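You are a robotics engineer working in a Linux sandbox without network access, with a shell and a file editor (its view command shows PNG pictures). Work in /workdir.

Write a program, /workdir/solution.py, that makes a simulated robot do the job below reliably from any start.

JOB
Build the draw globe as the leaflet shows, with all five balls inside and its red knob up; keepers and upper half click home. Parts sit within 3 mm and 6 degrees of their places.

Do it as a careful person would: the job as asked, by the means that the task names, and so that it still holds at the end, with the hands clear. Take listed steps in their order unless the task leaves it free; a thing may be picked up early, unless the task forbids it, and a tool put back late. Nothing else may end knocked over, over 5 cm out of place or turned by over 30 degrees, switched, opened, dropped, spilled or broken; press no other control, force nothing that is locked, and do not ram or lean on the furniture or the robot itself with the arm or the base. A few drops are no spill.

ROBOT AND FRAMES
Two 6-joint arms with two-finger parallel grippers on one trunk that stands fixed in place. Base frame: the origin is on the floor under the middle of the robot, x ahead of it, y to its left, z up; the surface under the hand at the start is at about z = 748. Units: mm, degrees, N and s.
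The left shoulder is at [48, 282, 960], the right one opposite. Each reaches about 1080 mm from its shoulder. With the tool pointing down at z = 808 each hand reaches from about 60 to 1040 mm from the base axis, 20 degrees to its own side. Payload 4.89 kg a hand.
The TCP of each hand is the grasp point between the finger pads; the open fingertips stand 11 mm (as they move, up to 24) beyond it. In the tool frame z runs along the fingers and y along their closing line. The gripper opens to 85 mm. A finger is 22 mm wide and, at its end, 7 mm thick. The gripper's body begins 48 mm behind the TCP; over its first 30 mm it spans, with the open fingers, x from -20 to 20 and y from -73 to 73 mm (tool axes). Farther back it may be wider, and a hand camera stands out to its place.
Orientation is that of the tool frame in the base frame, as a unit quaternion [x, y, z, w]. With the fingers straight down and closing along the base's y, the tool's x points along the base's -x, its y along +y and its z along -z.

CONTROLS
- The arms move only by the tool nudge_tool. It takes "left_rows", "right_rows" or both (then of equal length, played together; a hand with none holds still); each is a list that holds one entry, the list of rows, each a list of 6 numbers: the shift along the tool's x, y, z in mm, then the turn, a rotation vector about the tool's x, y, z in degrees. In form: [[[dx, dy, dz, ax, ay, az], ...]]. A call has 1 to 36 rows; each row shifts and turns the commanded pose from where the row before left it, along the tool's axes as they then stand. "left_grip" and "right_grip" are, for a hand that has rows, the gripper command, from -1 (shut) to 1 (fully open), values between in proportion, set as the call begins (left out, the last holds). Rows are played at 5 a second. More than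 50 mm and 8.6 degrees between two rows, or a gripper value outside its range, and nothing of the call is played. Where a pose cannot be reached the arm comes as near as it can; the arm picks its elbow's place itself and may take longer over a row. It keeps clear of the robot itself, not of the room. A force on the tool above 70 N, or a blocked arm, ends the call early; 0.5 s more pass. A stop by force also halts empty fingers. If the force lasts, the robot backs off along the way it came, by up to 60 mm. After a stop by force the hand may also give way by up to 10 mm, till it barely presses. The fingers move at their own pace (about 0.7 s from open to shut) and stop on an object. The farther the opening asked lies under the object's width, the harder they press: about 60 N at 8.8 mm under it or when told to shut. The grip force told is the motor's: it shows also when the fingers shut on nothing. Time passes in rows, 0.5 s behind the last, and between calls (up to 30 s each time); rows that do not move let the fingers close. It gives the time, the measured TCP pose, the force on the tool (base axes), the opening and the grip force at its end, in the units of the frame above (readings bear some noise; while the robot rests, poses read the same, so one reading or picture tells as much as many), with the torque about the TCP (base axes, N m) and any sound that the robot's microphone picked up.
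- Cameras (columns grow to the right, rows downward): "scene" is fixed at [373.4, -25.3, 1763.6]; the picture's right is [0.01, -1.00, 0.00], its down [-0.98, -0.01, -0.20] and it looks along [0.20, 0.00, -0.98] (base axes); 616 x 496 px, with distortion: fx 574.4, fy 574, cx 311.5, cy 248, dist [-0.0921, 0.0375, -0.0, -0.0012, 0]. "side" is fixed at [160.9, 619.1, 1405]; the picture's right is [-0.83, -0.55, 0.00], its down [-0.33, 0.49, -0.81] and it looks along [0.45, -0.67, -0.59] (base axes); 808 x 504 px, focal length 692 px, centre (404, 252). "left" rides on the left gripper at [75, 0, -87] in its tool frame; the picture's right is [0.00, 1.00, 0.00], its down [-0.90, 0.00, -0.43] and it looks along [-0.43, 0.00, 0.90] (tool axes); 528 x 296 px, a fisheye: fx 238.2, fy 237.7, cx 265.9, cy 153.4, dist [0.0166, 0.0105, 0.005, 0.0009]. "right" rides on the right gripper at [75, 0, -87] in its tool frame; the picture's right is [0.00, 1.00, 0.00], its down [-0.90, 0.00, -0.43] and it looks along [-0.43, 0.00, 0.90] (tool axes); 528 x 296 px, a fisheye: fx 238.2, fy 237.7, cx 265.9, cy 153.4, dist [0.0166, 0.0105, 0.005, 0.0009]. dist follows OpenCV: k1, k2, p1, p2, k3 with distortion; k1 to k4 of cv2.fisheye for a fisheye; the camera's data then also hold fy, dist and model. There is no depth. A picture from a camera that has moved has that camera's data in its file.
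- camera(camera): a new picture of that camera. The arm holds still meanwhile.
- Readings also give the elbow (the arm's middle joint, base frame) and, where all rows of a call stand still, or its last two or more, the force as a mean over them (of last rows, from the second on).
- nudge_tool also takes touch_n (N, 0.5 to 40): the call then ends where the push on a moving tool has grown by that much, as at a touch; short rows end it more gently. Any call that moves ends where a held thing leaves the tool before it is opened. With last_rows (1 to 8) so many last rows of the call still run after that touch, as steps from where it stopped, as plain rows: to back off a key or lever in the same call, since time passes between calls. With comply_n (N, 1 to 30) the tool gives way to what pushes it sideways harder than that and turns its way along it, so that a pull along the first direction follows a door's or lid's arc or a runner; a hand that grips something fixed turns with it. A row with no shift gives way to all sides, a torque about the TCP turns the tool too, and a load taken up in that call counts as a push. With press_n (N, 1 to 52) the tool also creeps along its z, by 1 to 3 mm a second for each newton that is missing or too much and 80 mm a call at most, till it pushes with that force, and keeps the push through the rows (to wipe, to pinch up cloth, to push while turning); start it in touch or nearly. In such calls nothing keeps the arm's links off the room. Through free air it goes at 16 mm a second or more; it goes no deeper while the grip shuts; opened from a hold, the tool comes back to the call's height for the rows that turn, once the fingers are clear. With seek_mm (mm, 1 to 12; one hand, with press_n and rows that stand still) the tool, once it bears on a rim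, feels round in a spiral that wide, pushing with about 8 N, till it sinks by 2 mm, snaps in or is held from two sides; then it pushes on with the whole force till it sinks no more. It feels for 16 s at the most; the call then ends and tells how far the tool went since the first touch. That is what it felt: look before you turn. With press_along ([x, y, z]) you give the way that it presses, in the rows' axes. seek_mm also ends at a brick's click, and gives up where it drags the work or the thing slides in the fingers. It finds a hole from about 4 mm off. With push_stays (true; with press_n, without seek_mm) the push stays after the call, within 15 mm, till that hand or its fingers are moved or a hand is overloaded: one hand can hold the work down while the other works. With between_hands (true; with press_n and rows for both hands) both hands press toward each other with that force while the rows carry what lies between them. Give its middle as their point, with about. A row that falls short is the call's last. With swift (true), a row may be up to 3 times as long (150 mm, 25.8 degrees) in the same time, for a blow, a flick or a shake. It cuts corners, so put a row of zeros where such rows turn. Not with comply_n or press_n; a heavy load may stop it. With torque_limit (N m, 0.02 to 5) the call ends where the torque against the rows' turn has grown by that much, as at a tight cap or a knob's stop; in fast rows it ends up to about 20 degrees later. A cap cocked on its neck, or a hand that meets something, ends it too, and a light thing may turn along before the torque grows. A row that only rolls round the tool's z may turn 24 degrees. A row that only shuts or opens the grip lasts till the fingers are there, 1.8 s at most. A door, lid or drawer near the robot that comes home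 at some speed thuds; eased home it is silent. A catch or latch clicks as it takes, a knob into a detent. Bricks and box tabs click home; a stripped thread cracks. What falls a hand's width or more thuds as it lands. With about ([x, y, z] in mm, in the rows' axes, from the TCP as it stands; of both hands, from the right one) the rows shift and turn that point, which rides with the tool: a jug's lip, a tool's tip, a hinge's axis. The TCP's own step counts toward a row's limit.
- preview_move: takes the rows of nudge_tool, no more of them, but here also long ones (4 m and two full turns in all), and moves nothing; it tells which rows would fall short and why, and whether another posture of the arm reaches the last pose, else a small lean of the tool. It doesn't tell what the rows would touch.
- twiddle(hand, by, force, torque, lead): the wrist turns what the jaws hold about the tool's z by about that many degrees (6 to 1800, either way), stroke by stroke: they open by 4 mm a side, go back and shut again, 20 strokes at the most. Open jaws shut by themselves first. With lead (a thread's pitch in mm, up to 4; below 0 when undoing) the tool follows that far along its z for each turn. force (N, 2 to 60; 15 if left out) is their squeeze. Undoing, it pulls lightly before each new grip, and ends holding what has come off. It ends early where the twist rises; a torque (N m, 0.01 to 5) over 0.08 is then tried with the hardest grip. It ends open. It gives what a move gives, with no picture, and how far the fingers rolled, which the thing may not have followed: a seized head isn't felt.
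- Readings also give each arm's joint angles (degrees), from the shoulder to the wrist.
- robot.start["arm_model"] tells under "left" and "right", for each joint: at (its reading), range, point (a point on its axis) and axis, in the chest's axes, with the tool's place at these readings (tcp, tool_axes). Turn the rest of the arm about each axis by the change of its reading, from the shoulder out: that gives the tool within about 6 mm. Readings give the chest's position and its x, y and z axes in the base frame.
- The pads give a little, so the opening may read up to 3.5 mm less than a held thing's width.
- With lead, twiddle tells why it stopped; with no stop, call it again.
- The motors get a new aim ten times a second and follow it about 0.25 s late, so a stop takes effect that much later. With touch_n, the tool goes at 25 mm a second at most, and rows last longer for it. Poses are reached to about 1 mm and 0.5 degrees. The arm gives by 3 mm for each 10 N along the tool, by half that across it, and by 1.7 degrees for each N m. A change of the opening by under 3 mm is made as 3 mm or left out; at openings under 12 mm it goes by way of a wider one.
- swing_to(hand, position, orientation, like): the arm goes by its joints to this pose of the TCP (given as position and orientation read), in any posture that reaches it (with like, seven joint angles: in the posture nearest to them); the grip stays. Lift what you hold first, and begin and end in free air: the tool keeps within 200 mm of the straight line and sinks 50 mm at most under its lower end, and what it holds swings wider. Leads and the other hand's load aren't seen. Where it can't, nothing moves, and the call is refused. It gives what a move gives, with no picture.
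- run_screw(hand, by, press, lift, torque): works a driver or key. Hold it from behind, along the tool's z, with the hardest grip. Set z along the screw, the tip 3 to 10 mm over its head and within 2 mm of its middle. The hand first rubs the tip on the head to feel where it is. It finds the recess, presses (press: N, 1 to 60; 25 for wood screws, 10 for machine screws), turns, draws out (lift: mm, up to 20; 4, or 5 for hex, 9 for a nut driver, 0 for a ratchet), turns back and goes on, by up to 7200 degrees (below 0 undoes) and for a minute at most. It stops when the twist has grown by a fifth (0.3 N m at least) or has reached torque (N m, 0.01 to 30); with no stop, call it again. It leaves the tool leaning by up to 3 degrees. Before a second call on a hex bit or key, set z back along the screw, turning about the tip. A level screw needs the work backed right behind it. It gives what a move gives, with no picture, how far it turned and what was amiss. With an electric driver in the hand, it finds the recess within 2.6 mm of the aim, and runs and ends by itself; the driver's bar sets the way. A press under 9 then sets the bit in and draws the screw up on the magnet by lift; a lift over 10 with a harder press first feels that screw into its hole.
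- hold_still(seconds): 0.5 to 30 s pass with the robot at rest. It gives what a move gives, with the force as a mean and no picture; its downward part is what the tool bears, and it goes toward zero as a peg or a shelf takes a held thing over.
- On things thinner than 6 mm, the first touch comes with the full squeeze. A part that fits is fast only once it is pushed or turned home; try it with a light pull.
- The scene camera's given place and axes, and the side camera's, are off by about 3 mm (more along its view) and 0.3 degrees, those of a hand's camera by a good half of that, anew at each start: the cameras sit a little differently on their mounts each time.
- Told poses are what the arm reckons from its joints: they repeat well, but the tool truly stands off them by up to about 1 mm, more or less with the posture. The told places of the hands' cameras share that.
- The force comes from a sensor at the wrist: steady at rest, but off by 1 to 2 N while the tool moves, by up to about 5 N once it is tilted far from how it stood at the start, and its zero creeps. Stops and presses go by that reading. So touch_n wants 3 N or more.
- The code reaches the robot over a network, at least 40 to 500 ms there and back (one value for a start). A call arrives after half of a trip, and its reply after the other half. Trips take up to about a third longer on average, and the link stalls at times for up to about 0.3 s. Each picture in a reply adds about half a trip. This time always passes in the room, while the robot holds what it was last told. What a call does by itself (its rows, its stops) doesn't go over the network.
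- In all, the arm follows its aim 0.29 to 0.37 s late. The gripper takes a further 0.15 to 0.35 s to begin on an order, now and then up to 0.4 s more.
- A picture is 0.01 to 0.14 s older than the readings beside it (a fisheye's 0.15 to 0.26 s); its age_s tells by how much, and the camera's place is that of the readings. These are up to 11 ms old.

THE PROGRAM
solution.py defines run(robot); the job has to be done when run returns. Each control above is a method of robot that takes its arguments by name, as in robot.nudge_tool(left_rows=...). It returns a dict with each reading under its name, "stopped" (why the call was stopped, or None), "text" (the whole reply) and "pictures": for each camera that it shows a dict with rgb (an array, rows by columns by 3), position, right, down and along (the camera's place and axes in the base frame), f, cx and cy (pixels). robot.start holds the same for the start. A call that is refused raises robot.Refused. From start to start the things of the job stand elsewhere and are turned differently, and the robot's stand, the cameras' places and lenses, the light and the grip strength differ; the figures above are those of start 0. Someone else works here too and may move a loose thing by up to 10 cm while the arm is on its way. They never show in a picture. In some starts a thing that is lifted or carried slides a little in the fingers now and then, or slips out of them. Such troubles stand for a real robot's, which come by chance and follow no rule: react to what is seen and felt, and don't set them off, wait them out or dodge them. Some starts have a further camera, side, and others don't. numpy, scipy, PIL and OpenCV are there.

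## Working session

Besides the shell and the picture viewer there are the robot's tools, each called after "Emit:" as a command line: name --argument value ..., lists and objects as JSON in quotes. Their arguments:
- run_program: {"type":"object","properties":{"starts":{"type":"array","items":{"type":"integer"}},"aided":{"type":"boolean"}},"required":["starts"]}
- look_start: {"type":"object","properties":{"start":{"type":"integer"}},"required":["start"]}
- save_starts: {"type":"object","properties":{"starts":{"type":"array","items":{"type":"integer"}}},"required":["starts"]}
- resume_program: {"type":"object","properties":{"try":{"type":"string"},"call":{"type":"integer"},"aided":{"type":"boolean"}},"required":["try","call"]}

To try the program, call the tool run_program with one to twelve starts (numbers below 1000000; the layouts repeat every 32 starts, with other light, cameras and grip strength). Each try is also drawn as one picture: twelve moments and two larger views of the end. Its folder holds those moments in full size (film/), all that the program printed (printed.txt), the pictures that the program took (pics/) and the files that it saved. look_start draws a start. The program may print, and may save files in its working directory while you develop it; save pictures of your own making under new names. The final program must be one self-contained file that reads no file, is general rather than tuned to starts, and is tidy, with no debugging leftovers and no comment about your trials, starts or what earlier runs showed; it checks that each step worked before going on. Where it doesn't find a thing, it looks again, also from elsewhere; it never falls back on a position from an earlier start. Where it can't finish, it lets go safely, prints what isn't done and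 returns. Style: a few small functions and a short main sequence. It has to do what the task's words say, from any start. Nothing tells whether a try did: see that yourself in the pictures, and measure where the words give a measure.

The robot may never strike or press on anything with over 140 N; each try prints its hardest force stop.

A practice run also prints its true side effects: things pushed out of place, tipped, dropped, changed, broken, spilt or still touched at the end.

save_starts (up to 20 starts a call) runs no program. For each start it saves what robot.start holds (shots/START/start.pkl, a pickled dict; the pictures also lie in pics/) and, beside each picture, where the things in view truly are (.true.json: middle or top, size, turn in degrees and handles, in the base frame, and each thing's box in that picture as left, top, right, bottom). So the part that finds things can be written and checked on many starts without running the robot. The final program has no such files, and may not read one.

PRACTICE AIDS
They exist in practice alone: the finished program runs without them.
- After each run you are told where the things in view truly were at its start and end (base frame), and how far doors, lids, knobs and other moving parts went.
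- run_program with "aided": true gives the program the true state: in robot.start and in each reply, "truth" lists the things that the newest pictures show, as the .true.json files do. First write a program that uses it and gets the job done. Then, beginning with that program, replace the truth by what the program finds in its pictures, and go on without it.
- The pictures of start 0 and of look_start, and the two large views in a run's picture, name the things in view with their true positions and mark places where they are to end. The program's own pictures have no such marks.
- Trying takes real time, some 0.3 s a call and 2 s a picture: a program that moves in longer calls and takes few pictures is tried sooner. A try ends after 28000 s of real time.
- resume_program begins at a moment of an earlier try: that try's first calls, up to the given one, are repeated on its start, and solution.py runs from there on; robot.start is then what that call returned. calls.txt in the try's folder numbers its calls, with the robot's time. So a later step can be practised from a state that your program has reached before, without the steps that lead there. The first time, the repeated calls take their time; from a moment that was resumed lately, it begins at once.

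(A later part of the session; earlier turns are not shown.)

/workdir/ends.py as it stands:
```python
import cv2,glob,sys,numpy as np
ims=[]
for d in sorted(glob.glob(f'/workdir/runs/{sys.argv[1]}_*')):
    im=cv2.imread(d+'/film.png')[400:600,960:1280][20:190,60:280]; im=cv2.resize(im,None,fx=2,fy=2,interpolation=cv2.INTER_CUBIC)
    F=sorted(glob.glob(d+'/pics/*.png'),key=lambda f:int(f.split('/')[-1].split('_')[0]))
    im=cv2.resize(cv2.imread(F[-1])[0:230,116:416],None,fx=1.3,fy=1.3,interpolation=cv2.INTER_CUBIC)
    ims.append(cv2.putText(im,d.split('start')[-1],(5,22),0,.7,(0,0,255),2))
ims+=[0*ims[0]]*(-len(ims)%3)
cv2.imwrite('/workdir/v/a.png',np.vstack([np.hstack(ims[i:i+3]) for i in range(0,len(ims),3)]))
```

View /workdir/v/a.png

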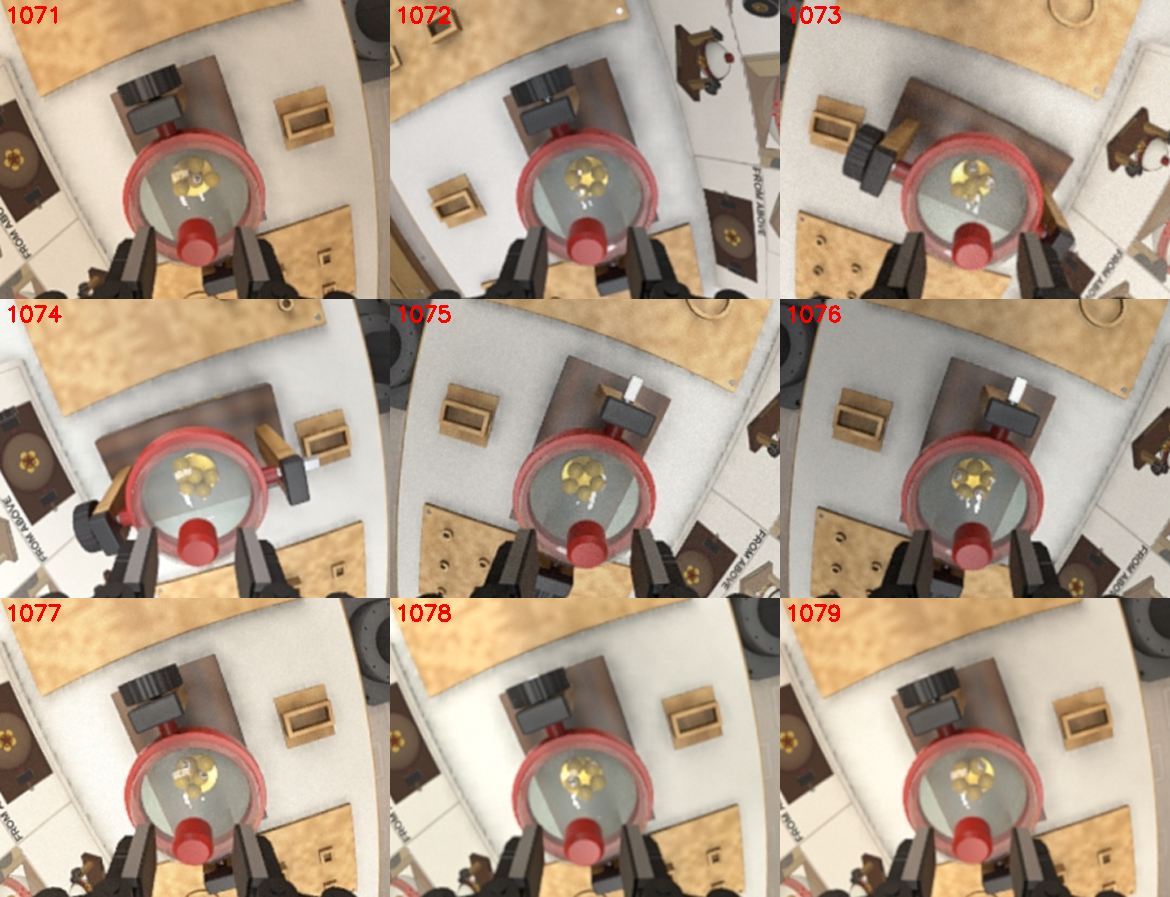

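Emit:
run_program --starts '[1080,1081,1082,1083,1084,1085,1086,1087,1088]'

```text
start 1080: the program ran to its end; ended at 1230 s after 453 calls; force stops 0; side effects: none; picture: runs/052_start1080/film.png
truly, at the start (base frame, mm): draw globe base middle [648.0, 128.0, 752.0], turned -89.0 degrees; forked upright middle [740.0, 189.0, 799.0], turned -34.0 degrees; forked upright middle [606.0, 451.0, 799.0], turned -103.0 degrees; lower globe half middle [705.0, 338.0, 779.0], turned -90.0 degrees; number ball middle [520.0, 129.0, 751.0], turned -168.0 degrees; number ball middle [449.0, 117.0, 747.0], turned 98.0 degrees; number ball middle [555.0, -61.0, 755.0], turned -108.0 degrees; number ball middle [503.0, -71.0, 755.0], turned -55.0 degrees; number ball middle [522.0, 189.0, 747.0], turned -24.0 degrees; hand wheel middle [540.0, 46.0, 761.0], turned 105.0 degrees; axle keeper middle [471.0, 217.0, 748.0], turned -109.0 degrees; axle keeper middle [563.0, 235.0, 750.0], turned -90.0 degrees; upper globe half middle [657.0, -57.0, 785.0], turned 71.0 degrees; folded blue t-shirt middle [606.0, 608.0, 791.0], turned -90.0 degrees; folded blue t-shirt middle [608.0, 615.0, 771.0], turned -89.0 degrees; folded blue t-shirt middle [596.0, 609.0, 750.0], turned -91.0 degrees
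truly, at the end (base frame, mm): draw globe base middle [648.0, 128.0, 752.0], turned -89.0 degrees; forked upright middle [647.0, 201.0, 805.0], turned -89.0 degrees; forked upright middle [649.0, 55.0, 805.0], turned -89.0 degrees; lower globe half middle [649.0, 128.0, 825.0], turned -89.0 degrees; number ball middle [643.0, 140.0, 813.0], turned -34.0 degrees; number ball middle [661.0, 135.0, 813.0], turned 94.0 degrees; number ball middle [663.0, 120.0, 815.0], turned -163.0 degrees; number ball middle [635.0, 127.0, 814.0], turned 19.0 degrees; number ball middle [649.0, 125.0, 813.0], turned -12.0 degrees; hand wheel middle [650.0, 35.0, 850.0], turned -89.0 degrees; axle keeper middle [649.0, 55.0, 867.0], turned 91.0 degrees; axle keeper middle [647.0, 201.0, 867.0], turned -89.0 degrees; upper globe half middle [648.0, 128.0, 888.0], turned 122.0 degrees; folded blue t-shirt middle [606.0, 608.0, 791.0], turned -90.0 degrees; bridge bar middle [510.0, -525.0, 754.0], turned -90.0 degrees; folded blue t-shirt middle [608.0, 615.0, 771.0], turned -89.0 degrees
The draw globe is built.

start 1081: the program ran to its end; ended at 1289 s after 521 calls; force stops 0; side effects: none; picture: runs/052_start1081/film.png
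truly, at the start (base frame, mm): draw globe base middle [691.0, -28.0, 752.0], turned -91.0 degrees; forked upright middle [619.0, 133.0, 807.0], turned -81.0 degrees; forked upright middle [614.0, 226.0, 807.0], turned 152.0 degrees; lower globe half middle [755.0, 188.0, 779.0], turned -90.0 degrees; number ball middle [636.0, -173.0, 755.0], turned 116.0 degrees; number ball middle [592.0, -197.0, 755.0], turned 66.0 degrees; number ball middle [493.0, -143.0, 747.0], turned -24.0 degrees; number ball middle [573.0, 122.0, 755.0], turned -128.0 degrees; number ball middle [747.0, -350.0, 747.0], turned -10.0 degrees; hand wheel middle [571.0, -97.0, 761.0], turned 121.0 degrees; axle keeper middle [598.0, 45.0, 748.0], turned 105.0 degrees; axle keeper middle [531.0, 243.0, 756.0], turned 174.0 degrees; upper globe half middle [760.0, -245.0, 785.0], turned -90.0 degrees; thumb nut middle [560.0, -430.0, 756.0], turned -90.0 degrees; drip catcher middle [630.0, -430.0, 761.0], turned -90.0 degrees; folded blue t-shirt middle [656.0, 458.0, 791.0], turned -90.0 degrees
truly, at the end (base frame, mm): draw globe base middle [691.0, -30.0, 752.0], turned -92.0 degrees; forked upright middle [694.0, 43.0, 805.0], turned -92.0 degrees; forked upright middle [689.0, -103.0, 805.0], turned 88.0 degrees; lower globe half middle [691.0, -30.0, 825.0], turned -92.0 degrees; number ball middle [678.0, -35.0, 813.0], turned 70.0 degrees; number ball middle [699.0, -19.0, 813.0], turned 149.0 degrees; number ball middle [691.0, -43.0, 813.0], turned -34.0 degrees; number ball middle [703.0, -34.0, 813.0], turned -127.0 degrees; number ball middle [684.0, -21.0, 813.0], turned -58.0 degrees; hand wheel middle [688.0, -122.0, 850.0], turned -92.0 degrees; axle keeper middle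 [689.0, -103.0, 867.0], turned 88.0 degrees; axle keeper middle [694.0, 43.0, 867.0], turned 87.0 degrees; upper globe half middle [692.0, -30.0, 888.0], turned -80.0 degrees; thumb nut middle [560.0, -505.0, 756.0], turned -90.0 degrees; folded blue t-shirt middle [656.0, 458.0, 791.0], turned -90.0 degrees; thumb nut middle [560.0, -430.0, 756.0], turned -90.0 degrees
upright: it slid in the fingers
upright: it slid in the fingers
keeper: it slid in the fingers
The draw globe is built.

start 1082: the program ran to its end; ended at 1427 s after 597 calls; force stops 0; side effects: none; picture: runs/052_start1082/film.png
truly, at the start (base frame, mm): draw globe base middle [622.0, 67.0, 752.0], turned -89.0 degrees; forked upright middle [562.0, 420.0, 784.0], turned 0.0 degrees; forked upright middle [461.0, 259.0, 799.0], turned -171.0 degrees; lower globe half middle [705.0, 288.0, 779.0], turned -90.0 degrees; number ball middle [587.0, -165.0, 755.0], turned 97.0 degrees; number ball middle [456.0, -200.0, 747.0], turned -93.0 degrees; number ball middle [439.0, -13.0, 747.0], turned -14.0 degrees; number ball middle [733.0, 70.0, 747.0], turned -43.0 degrees; number ball middle [519.0, -273.0, 747.0], turned 96.0 degrees; hand wheel middle [494.0, 11.0, 761.0], turned -123.0 degrees; axle keeper middle [509.0, 153.0, 748.0], turned -168.0 degrees; axle keeper middle [460.0, 169.0, 748.0], turned 139.0 degrees; upper globe half middle [686.0, -154.0, 785.0], turned -6.0 degrees; batter funnel middle [705.0, -365.0, 800.0], turned -90.0 degrees; drip catcher middle [580.0, -330.0, 761.0], turned -90.0 degrees; thumb nut middle [510.0, -330.0, 756.0], turned -90.0 degrees
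truly, at the end (base frame, mm): draw globe base middle [622.0, 66.0, 752.0], turned -90.0 degrees; forked upright middle [621.0, -7.0, 805.0], turned -90.0 degrees; forked upright middle [622.0, 139.0, 805.0], turned -90.0 degrees; lower globe half middle [622.0, 66.0, 825.0], turned -90.0 degrees; number ball middle [638.0, 66.0, 815.0], turned 47.0 degrees; number ball middle [623.0, 67.0, 813.0], turned -70.0 degrees; number ball middle [611.0, 58.0, 813.0], turned -72.0 degrees; number ball middle [610.0, 73.0, 813.0], turned 17.0 degrees; number ball middle [629.0, 66.0, 827.0], turned 9.0 degrees; hand wheel middle [622.0, -26.0, 850.0], turned -90.0 degrees; axle keeper middle [621.0, -7.0, 867.0], turned 90.0 degrees; axle keeper middle [622.0, 139.0, 867.0], turned 90.0 degrees; upper globe half middle [621.0, 66.0, 888.0], turned -11.0 degrees; folded blue t-shirt middle [606.0, 558.0, 791.0], turned -90.0 degrees; folded blue t-shirt middle [608.0, 565.0, 771.0], turned -89.0 degrees; bridge bar middle [510.0, -575.0, 754.0], turned -90.0 degrees
upright: it slid in the fingers
keeper: it slid in the fingers
keeper: it slipped out of the fingers
hand wheel: it does not sit in the fingers as it was taken
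The draw globe is built.

start 1083: the program ran to its end; ended at 1305 s after 520 calls; force stops 0; side effects: none; picture: runs/052_start1083/film.png
truly, at the start (base frame, mm): draw globe base middle [690.0, 130.0, 752.0], turned -90.0 degrees; forked upright middle [806.0, 153.0, 799.0], turned 48.0 degrees; forked upright middle [587.0, 363.0, 807.0], turned 81.0 degrees; lower globe half middle [755.0, 338.0, 779.0], turned -90.0 degrees; number ball middle [811.0, 33.0, 747.0], turned 152.0 degrees; number ball middle [501.0, 254.0, 747.0], turned 38.0 degrees; number ball middle [598.0, 167.0, 747.0], turned 46.0 degrees; number ball middle [625.0, -85.0, 755.0], turned -86.0 degrees; number ball middle [516.0, -86.0, 747.0], turned 135.0 degrees; hand wheel middle [537.0, 57.0, 761.0], turned -124.0 degrees; axle keeper middle [595.0, 44.0, 748.0], turned -109.0 degrees; axle keeper middle [662.0, 432.0, 753.0], turned 90.0 degrees; upper globe half middle [730.0, -135.0, 785.0], turned -68.0 degrees; thumb nut middle [560.0, -280.0, 756.0], turned -90.0 degrees; drip catcher middle [630.0, -280.0, 761.0], turned -90.0 degrees; thumb nut middle [560.0, -355.0, 756.0], turned -90.0 degrees
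truly, at the end (base frame, mm): draw globe base middle [689.0, 128.0, 752.0], turned -90.0 degrees; forked upright middle [690.0, 201.0, 805.0], turned 90.0 degrees; forked upright middle [689.0, 55.0, 805.0], turned 90.0 degrees; lower globe half middle [690.0, 128.0, 825.0], turned -90.0 degrees; number ball middle [678.0, 135.0, 813.0], turned 60.0 degrees; number ball middle [707.0, 128.0, 815.0], turned -146.0 degrees; number ball middle [694.0, 116.0, 813.0], turned -90.0 degrees; number ball middle [692.0, 131.0, 813.0], turned -120.0 degrees; number ball middle [680.0, 120.0, 813.0], turned 152.0 degrees; hand wheel middle [690.0, 36.0, 850.0], turned 89.0 degrees; axle keeper middle [689.0, 55.0, 867.0], turned -90.0 degrees; axle keeper middle [690.0, 201.0, 867.0], turned -90.0 degrees; upper globe half middle [690.0, 128.0, 888.0], turned -55.0 degrees; folded blue t-shirt middle [656.0, 608.0, 791.0], turned -90.0 degrees; bridge bar middle [560.0, -525.0, 754.0], turned -90.0 degrees; folded blue t-shirt middle [658.0, 615.0, 771.0], turned -89.0 degrees
keeper: it slid in the fingers
keeper: it slipped out of the fingers
The draw globe is built.

start 1084: the program ran to its end; ended at 1227 s after 501 calls; force stops 0; side effects: none; picture: runs/052_start1084/film.png
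truly, at the start (base frame, mm): draw globe base middle [690.0, 80.0, 752.0], turned -90.0 degrees; forked upright middle [660.0, 408.0, 799.0], turned -37.0 degrees; forked upright middle [555.0, 8.0, 799.0], turned 7.0 degrees; lower globe half middle [755.0, 288.0, 779.0], turned -90.0 degrees; number ball middle [770.0, 150.0, 747.0], turned -61.0 degrees; number ball middle [579.0, -269.0, 747.0], turned 18.0 degrees; number ball middle [550.0, -70.0, 755.0], turned -169.0 degrees; number ball middle [595.0, 137.0, 747.0], turned 130.0 degrees; number ball middle [608.0, 22.0, 747.0], turned -128.0 degrees; hand wheel middle [794.0, 29.0, 761.0], turned -76.0 degrees; axle keeper middle [589.0, 192.0, 753.0], turned -73.0 degrees; axle keeper middle [513.0, 352.0, 748.0], turned -8.0 degrees; upper globe half middle [721.0, -133.0, 785.0], turned -69.0 degrees; batter funnel middle [755.0, -365.0, 800.0], turned -90.0 degrees; drip catcher middle [630.0, -330.0, 761.0], turned -90.0 degrees; thumb nut middle [560.0, -330.0, 756.0], turned -90.0 degrees
truly, at the end (base frame, mm): draw globe base middle [691.0, 79.0, 752.0], turned -90.0 degrees; forked upright middle [692.0, 6.0, 805.0], turned -90.0 degrees; forked upright middle [692.0, 152.0, 805.0], turned 90.0 degrees; lower globe half middle [692.0, 79.0, 825.0], turned -90.0 degrees; number ball middle [698.0, 89.0, 813.0], turned 137.0 degrees; number ball middle [693.0, 65.0, 813.0], turned -69.0 degrees; number ball middle [683.0, 88.0, 813.0], turned -166.0 degrees; number ball middle [704.0, 75.0, 813.0], turned -73.0 degrees; number ball middle [680.0, 73.0, 813.0], turned -137.0 degrees; hand wheel middle [692.0, -13.0, 850.0], turned -90.0 degrees; axle keeper middle [692.0, 152.0, 867.0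], turned 90.0 degrees; axle keeper middle [692.0, 6.0, 867.0], turned -90.0 degrees; upper globe half middle [692.0, 79.0, 888.0], turned -88.0 degrees; folded blue t-shirt middle [656.0, 558.0, 791.0], turned -90.0 degrees; bridge bar middle [560.0, -575.0, 754.0], turned -90.0 degrees; folded blue t-shirt middle [658.0, 565.0, 771.0], turned -89.0 degrees
keeper: it slid in the fingers
The draw globe is built.

start 1085: the program ran to its end; ended at 1184 s after 480 calls; force stops 0; side effects: none; picture: runs/052_start1085/film.png
truly, at the start (base frame, mm): draw globe base middle [723.0, 35.0, 752.0], turned 8.0 degrees; forked upright middle [588.0, 122.0, 799.0], turned 106.0 degrees; forked upright middle [539.0, 354.0, 799.0], turned -113.0 degrees; lower globe half middle [755.0, 238.0, 779.0], turned -90.0 degrees; number ball middle [514.0, -51.0, 747.0], turned -49.0 degrees; number ball middle [491.0, 82.0, 747.0], turned 179.0 degrees; number ball middle [547.0, -36.0, 747.0], turned 70.0 degrees; number ball middle [532.0, -285.0, 747.0], turned 149.0 degrees; number ball middle [807.0, -56.0, 747.0], turned 92.0 degrees; hand wheel middle [515.0, 153.0, 761.0], turned 19.0 degrees; axle keeper middle [501.0, 205.0, 748.0], turned 85.0 degrees; axle keeper middle [693.0, 365.0, 748.0], turned -87.0 degrees; upper globe half middle [715.0, -177.0, 785.0], turned -75.0 degrees; folded blue t-shirt middle [656.0, 508.0, 791.0], turned -90.0 degrees; thumb nut middle [560.0, -380.0, 756.0], turned -90.0 degrees; drip catcher middle [630.0, -380.0, 761.0], turned -90.0 degrees
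truly, at the end (base frame, mm): draw globe base middle [724.0, 35.0, 752.0], turned 8.0 degrees; forked upright middle [651.0, 24.0, 805.0], turned 8.0 degrees; forked upright middle [796.0, 45.0, 805.0], turned -172.0 degrees; lower globe half middle [723.0, 35.0, 825.0], turned -172.0 degrees; number ball middle [710.0, 38.0, 813.0], turned -31.0 degrees; number ball middle [732.0, 25.0, 813.0], turned -128.0 degrees; number ball middle [723.0, 46.0, 813.0], turned 14.0 degrees; number ball middle [736.0, 39.0, 813.0], turned 97.0 degrees; number ball middle [717.0, 24.0, 813.0], turned 152.0 degrees; hand wheel middle [814.0, 47.0, 850.0], turned 8.0 degrees; axle keeper middle [796.0, 45.0, 867.0], turned -173.0 degrees; axle keeper middle [651.0, 24.0, 867.0], turned -172.0 degrees; upper globe half middle [724.0, 33.0, 887.0], turned -81.0 degrees; folded blue t-shirt middle [656.0, 508.0, 791.0], turned -90.0 degrees; bridge bar middle [560.0, -625.0, 754.0], turned -90.0 degrees; thumb nut middle [560.0, -455.0, 756.0], turned -90.0 degrees
The draw globe is built.

start 1086: the program ran to its end; ended at 1444 s after 553 calls; force stops 0; side effects: none; picture: runs/052_start1086/film.png
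truly, at the start (base frame, mm): draw globe base middle [690.0, 30.0, 752.0], turned -90.0 degrees; forked upright middle [511.0, 341.0, 799.0], turned 148.0 degrees; forked upright middle [528.0, 101.0, 799.0], turned 134.0 degrees; lower globe half middle [701.0, 268.0, 779.0], turned -78.0 degrees; number ball middle [611.0, -166.0, 755.0], turned -30.0 degrees; number ball middle [519.0, -313.0, 747.0], turned -51.0 degrees; number ball middle [578.0, -10.0, 747.0], turned 2.0 degrees; number ball middle [771.0, 44.0, 747.0], turned 151.0 degrees; number ball middle [805.0, -165.0, 755.0], turned -76.0 degrees; hand wheel middle [676.0, -289.0, 761.0], turned -126.0 degrees; axle keeper middle [592.0, 103.0, 748.0], turned 176.0 degrees; axle keeper middle [499.0, 42.0, 748.0], turned -14.0 degrees; upper globe half middle [713.0, -146.0, 785.0], turned 73.0 degrees; batter funnel middle [755.0, -415.0, 800.0], turned -90.0 degrees; drip catcher middle [630.0, -380.0, 761.0], turned -90.0 degrees; thumb nut middle [560.0, -380.0, 756.0], turned -90.0 degrees
truly, at the end (base frame, mm): draw globe base middle [690.0, 28.0, 752.0], turned -90.0 degrees; forked upright middle [690.0, -44.0, 805.0], turned -90.0 degrees; forked upright middle [691.0, 101.0, 805.0], turned 90.0 degrees; lower globe half middle [691.0, 28.0, 825.0], turned -90.0 degrees; number ball middle [683.0, 17.0, 813.0], turned -52.0 degrees; number ball middle [681.0, 32.0, 813.0], turned -1.0 degrees; number ball middle [692.0, 41.0, 813.0], turned -5.0 degrees; number ball middle [703.0, 31.0, 813.0], turned 70.0 degrees; number ball middle [698.0, 17.0, 813.0], turned -146.0 degrees; hand wheel middle [691.0, -63.0, 850.0], turned -90.0 degrees; axle keeper middle [690.0, -44.0, 867.0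], turned -90.0 degrees; axle keeper middle [691.0, 101.0, 867.0], turned -90.0 degrees; upper globe half middle [691.0, 28.0, 888.0], turned 61.0 degrees; folded blue t-shirt middle [656.0, 508.0, 791.0], turned -90.0 degrees; bridge bar middle [560.0, -625.0, 754.0], turned -90.0 degrees; thumb nut middle [560.0, -455.0, 756.0], turned -90.0 degrees
upright: it slipped out of the fingers
upright: it slid in the fingers
keeper: it slid in the fingers
keeper: it slid in the fingers
The draw globe is built.

start 1087: the program ran to its end; ended at 1308 s after 462 calls; force stops 0; side effects: none; picture: runs/052_start1087/film.png
truly, at the start (base frame, mm): draw globe base middle [649.0, 71.0, 752.0], turned -87.0 degrees; forked upright middle [489.0, 407.0, 799.0], turned -47.0 degrees; forked upright middle [554.0, 325.0, 807.0], turned 36.0 degrees; lower globe half middle [705.0, 288.0, 779.0], turned -90.0 degrees; number ball middle [771.0, 84.0, 747.0], turned 37.0 degrees; number ball middle [455.0, -264.0, 747.0], turned -30.0 degrees; number ball middle [526.0, 117.0, 747.0], turned 115.0 degrees; number ball middle [656.0, -76.0, 755.0], turned -140.0 degrees; number ball middle [547.0, 20.0, 747.0], turned -56.0 degrees; hand wheel middle [474.0, 143.0, 761.0], turned 68.0 degrees; axle keeper middle [459.0, 345.0, 748.0], turned -55.0 degrees; axle keeper middle [494.0, 17.0, 748.0], turned -59.0 degrees; upper globe half middle [668.0, -163.0, 785.0], turned 98.0 degrees; folded blue t-shirt middle [606.0, 558.0, 791.0], turned -90.0 degrees; folded blue t-shirt middle [608.0, 565.0, 771.0], turned -89.0 degrees; folded blue t-shirt middle [596.0, 559.0, 750.0], turned -91.0 degrees
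truly, at the end (base frame, mm): draw globe base middle [650.0, 71.0, 752.0], turned -87.0 degrees; forked upright middle [654.0, -2.0, 805.0], turned -87.0 degrees; forked upright middle [647.0, 144.0, 805.0], turned 93.0 degrees; lower globe half middle [650.0, 72.0, 825.0], turned -87.0 degrees; number ball middle [655.0, 84.0, 813.0], turned 132.0 degrees; number ball middle [650.0, 72.0, 819.0], turned 22.0 degrees; number ball middle [664.0, 72.0, 813.0], turned -150.0 degrees; number ball middle [636.0, 70.0, 814.0], turned 74.0 degrees; number ball middle [656.0, 60.0, 813.0], turned -160.0 degrees; hand wheel middle [655.0, -20.0, 850.0], turned -87.0 degrees; axle keeper middle [654.0, -2.0, 867.0], turned 93.0 degrees; axle keeper middle [647.0, 144.0, 867.0], turned 92.0 degrees; upper globe half middle [651.0, 72.0, 888.0], turned 103.0 degrees; folded blue t-shirt middle [606.0, 558.0, 791.0], turned -90.0 degrees; folded blue t-shirt middle [608.0, 565.0, 771.0], turned -89.0 degrees; bridge bar middle [510.0, -575.0, 754.0], turned -90.0 degrees
ball: the fingers met something
The draw globe is built.

start 1088: the program ran to its end; ended at 1106 s after 435 calls; force stops 0; side effects: none; picture: runs/052_start1088/film.png
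truly, at the start (base frame, mm): draw globe base middle [664.0, 65.0, 752.0], turned -180.0 degrees; forked upright middle [617.0, 310.0, 807.0], turned -48.0 degrees; forked upright middle [539.0, -79.0, 799.0], turned -79.0 degrees; lower globe half middle [705.0, 238.0, 779.0], turned -90.0 degrees; number ball middle [488.0, -72.0, 747.0], turned -140.0 degrees; number ball middle [670.0, -113.0, 755.0], turned -159.0 degrees; number ball middle [550.0, -41.0, 747.0], turned -144.0 degrees; number ball middle [729.0, -286.0, 747.0], turned -175.0 degrees; number ball middle [586.0, -182.0, 755.0], turned -18.0 degrees; hand wheel middle [742.0, -49.0, 761.0], turned -46.0 degrees; axle keeper middle [483.0, 159.0, 756.0], turned -108.0 degrees; axle keeper middle [497.0, 99.0, 748.0], turned -70.0 degrees; upper globe half middle [710.0, -195.0, 785.0], turned -90.0 degrees; batter funnel middle [705.0, -415.0, 800.0], turned -90.0 degrees; drip catcher middle [580.0, -380.0, 761.0], turned -90.0 degrees; thumb nut middle [510.0, -380.0, 756.0], turned -90.0 degrees
truly, at the end (base frame, mm): draw globe base middle [663.0, 63.0, 752.0], turned -179.0 degrees; forked upright middle [591.0, 62.0, 805.0], turned -180.0 degrees; forked upright middle [737.0, 64.0, 805.0], turned 0.0 degrees; lower globe half middle [664.0, 63.0, 825.0], turned -180.0 degrees; number ball middle [678.0, 63.0, 813.0], turned -169.0 degrees; number ball middle [655.0, 54.0, 813.0], turned -92.0 degrees; number ball middle [652.0, 68.0, 813.0], turned 129.0 degrees; number ball middle [669.0, 51.0, 813.0], turned -60.0 degrees; number ball middle [666.0, 73.0, 813.0], turned -22.0 degrees; hand wheel middle [573.0, 62.0, 850.0], turned -180.0 degrees; axle keeper middle [737.0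, 64.0, 867.0], turned -179.0 degrees; axle keeper middle [591.0, 62.0, 867.0], turned -180.0 degrees; upper globe half middle [664.0, 63.0, 888.0], turned -112.0 degrees; folded blue t-shirt middle [606.0, 508.0, 791.0], turned -90.0 degrees; folded blue t-shirt middle [608.0, 515.0, 771.0], turned -89.0 degrees; bridge bar middle [510.0, -625.0, 754.0], turned -90.0 degrees
The draw globe is built.
```

```bash
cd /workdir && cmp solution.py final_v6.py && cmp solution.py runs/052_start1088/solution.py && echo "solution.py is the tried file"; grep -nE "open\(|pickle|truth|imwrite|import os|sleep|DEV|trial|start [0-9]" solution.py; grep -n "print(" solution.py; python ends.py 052
```

```text
solution.py is the tried file
740:            trials = poses.copy()
741:            trials[:, :3, :3] = Rotation.from_rotvec(steps[0] * free / kind.size).as_matrix() @ poses[:, :3, :3]
743:            trials[:, :3, 3] += steps[1] + (poses - trials)[:, :3, :3] @ middle
744:            tried = self.score(kind, trials) - 0.03 * free[:, 0]
745:            poses[tried > scores], scores = trials[tried > scores], np.maximum(tried, scores)
1835:            print(f'{name}: {trouble}')
1885:    print('Not done: ' + '; '.join(faults(cell)) if faults(cell) else 'The draw globe is built.')
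```

View /workdir/v/a.png

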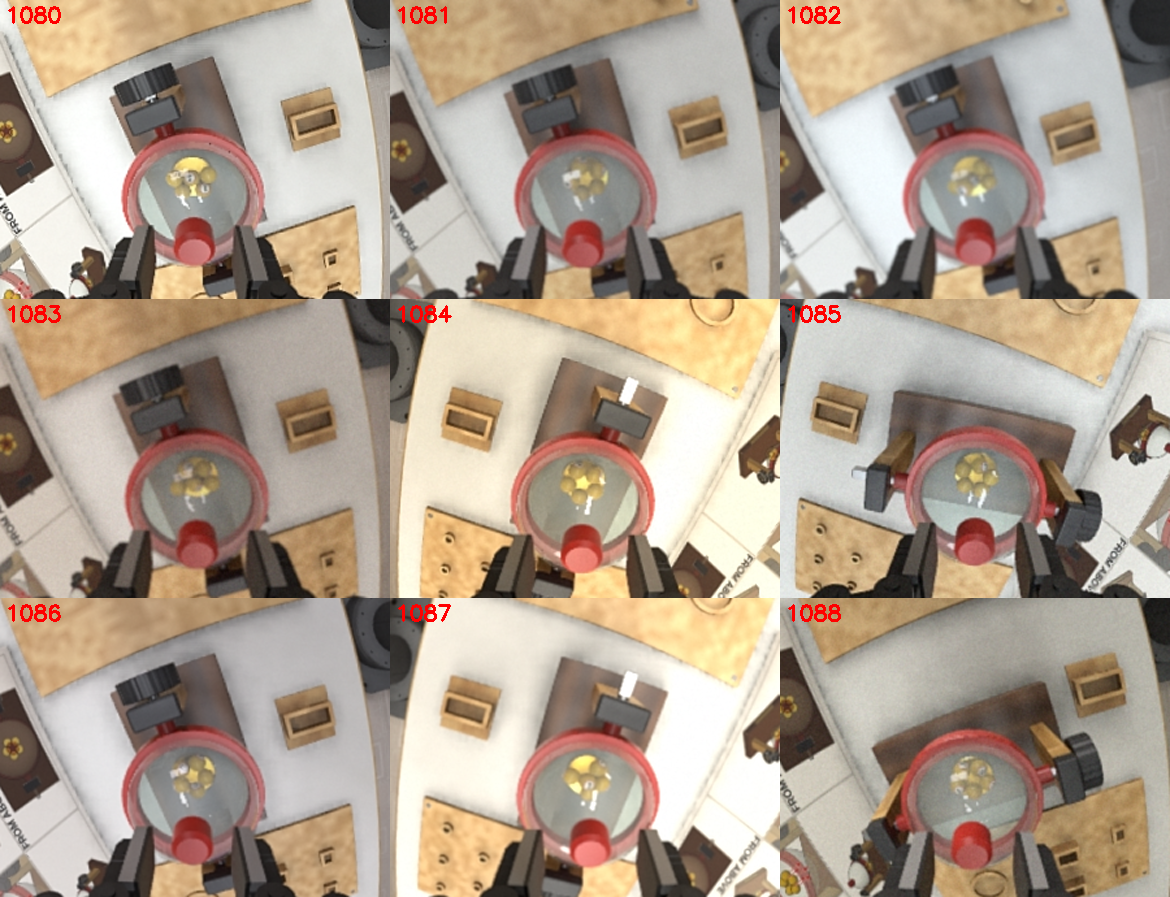

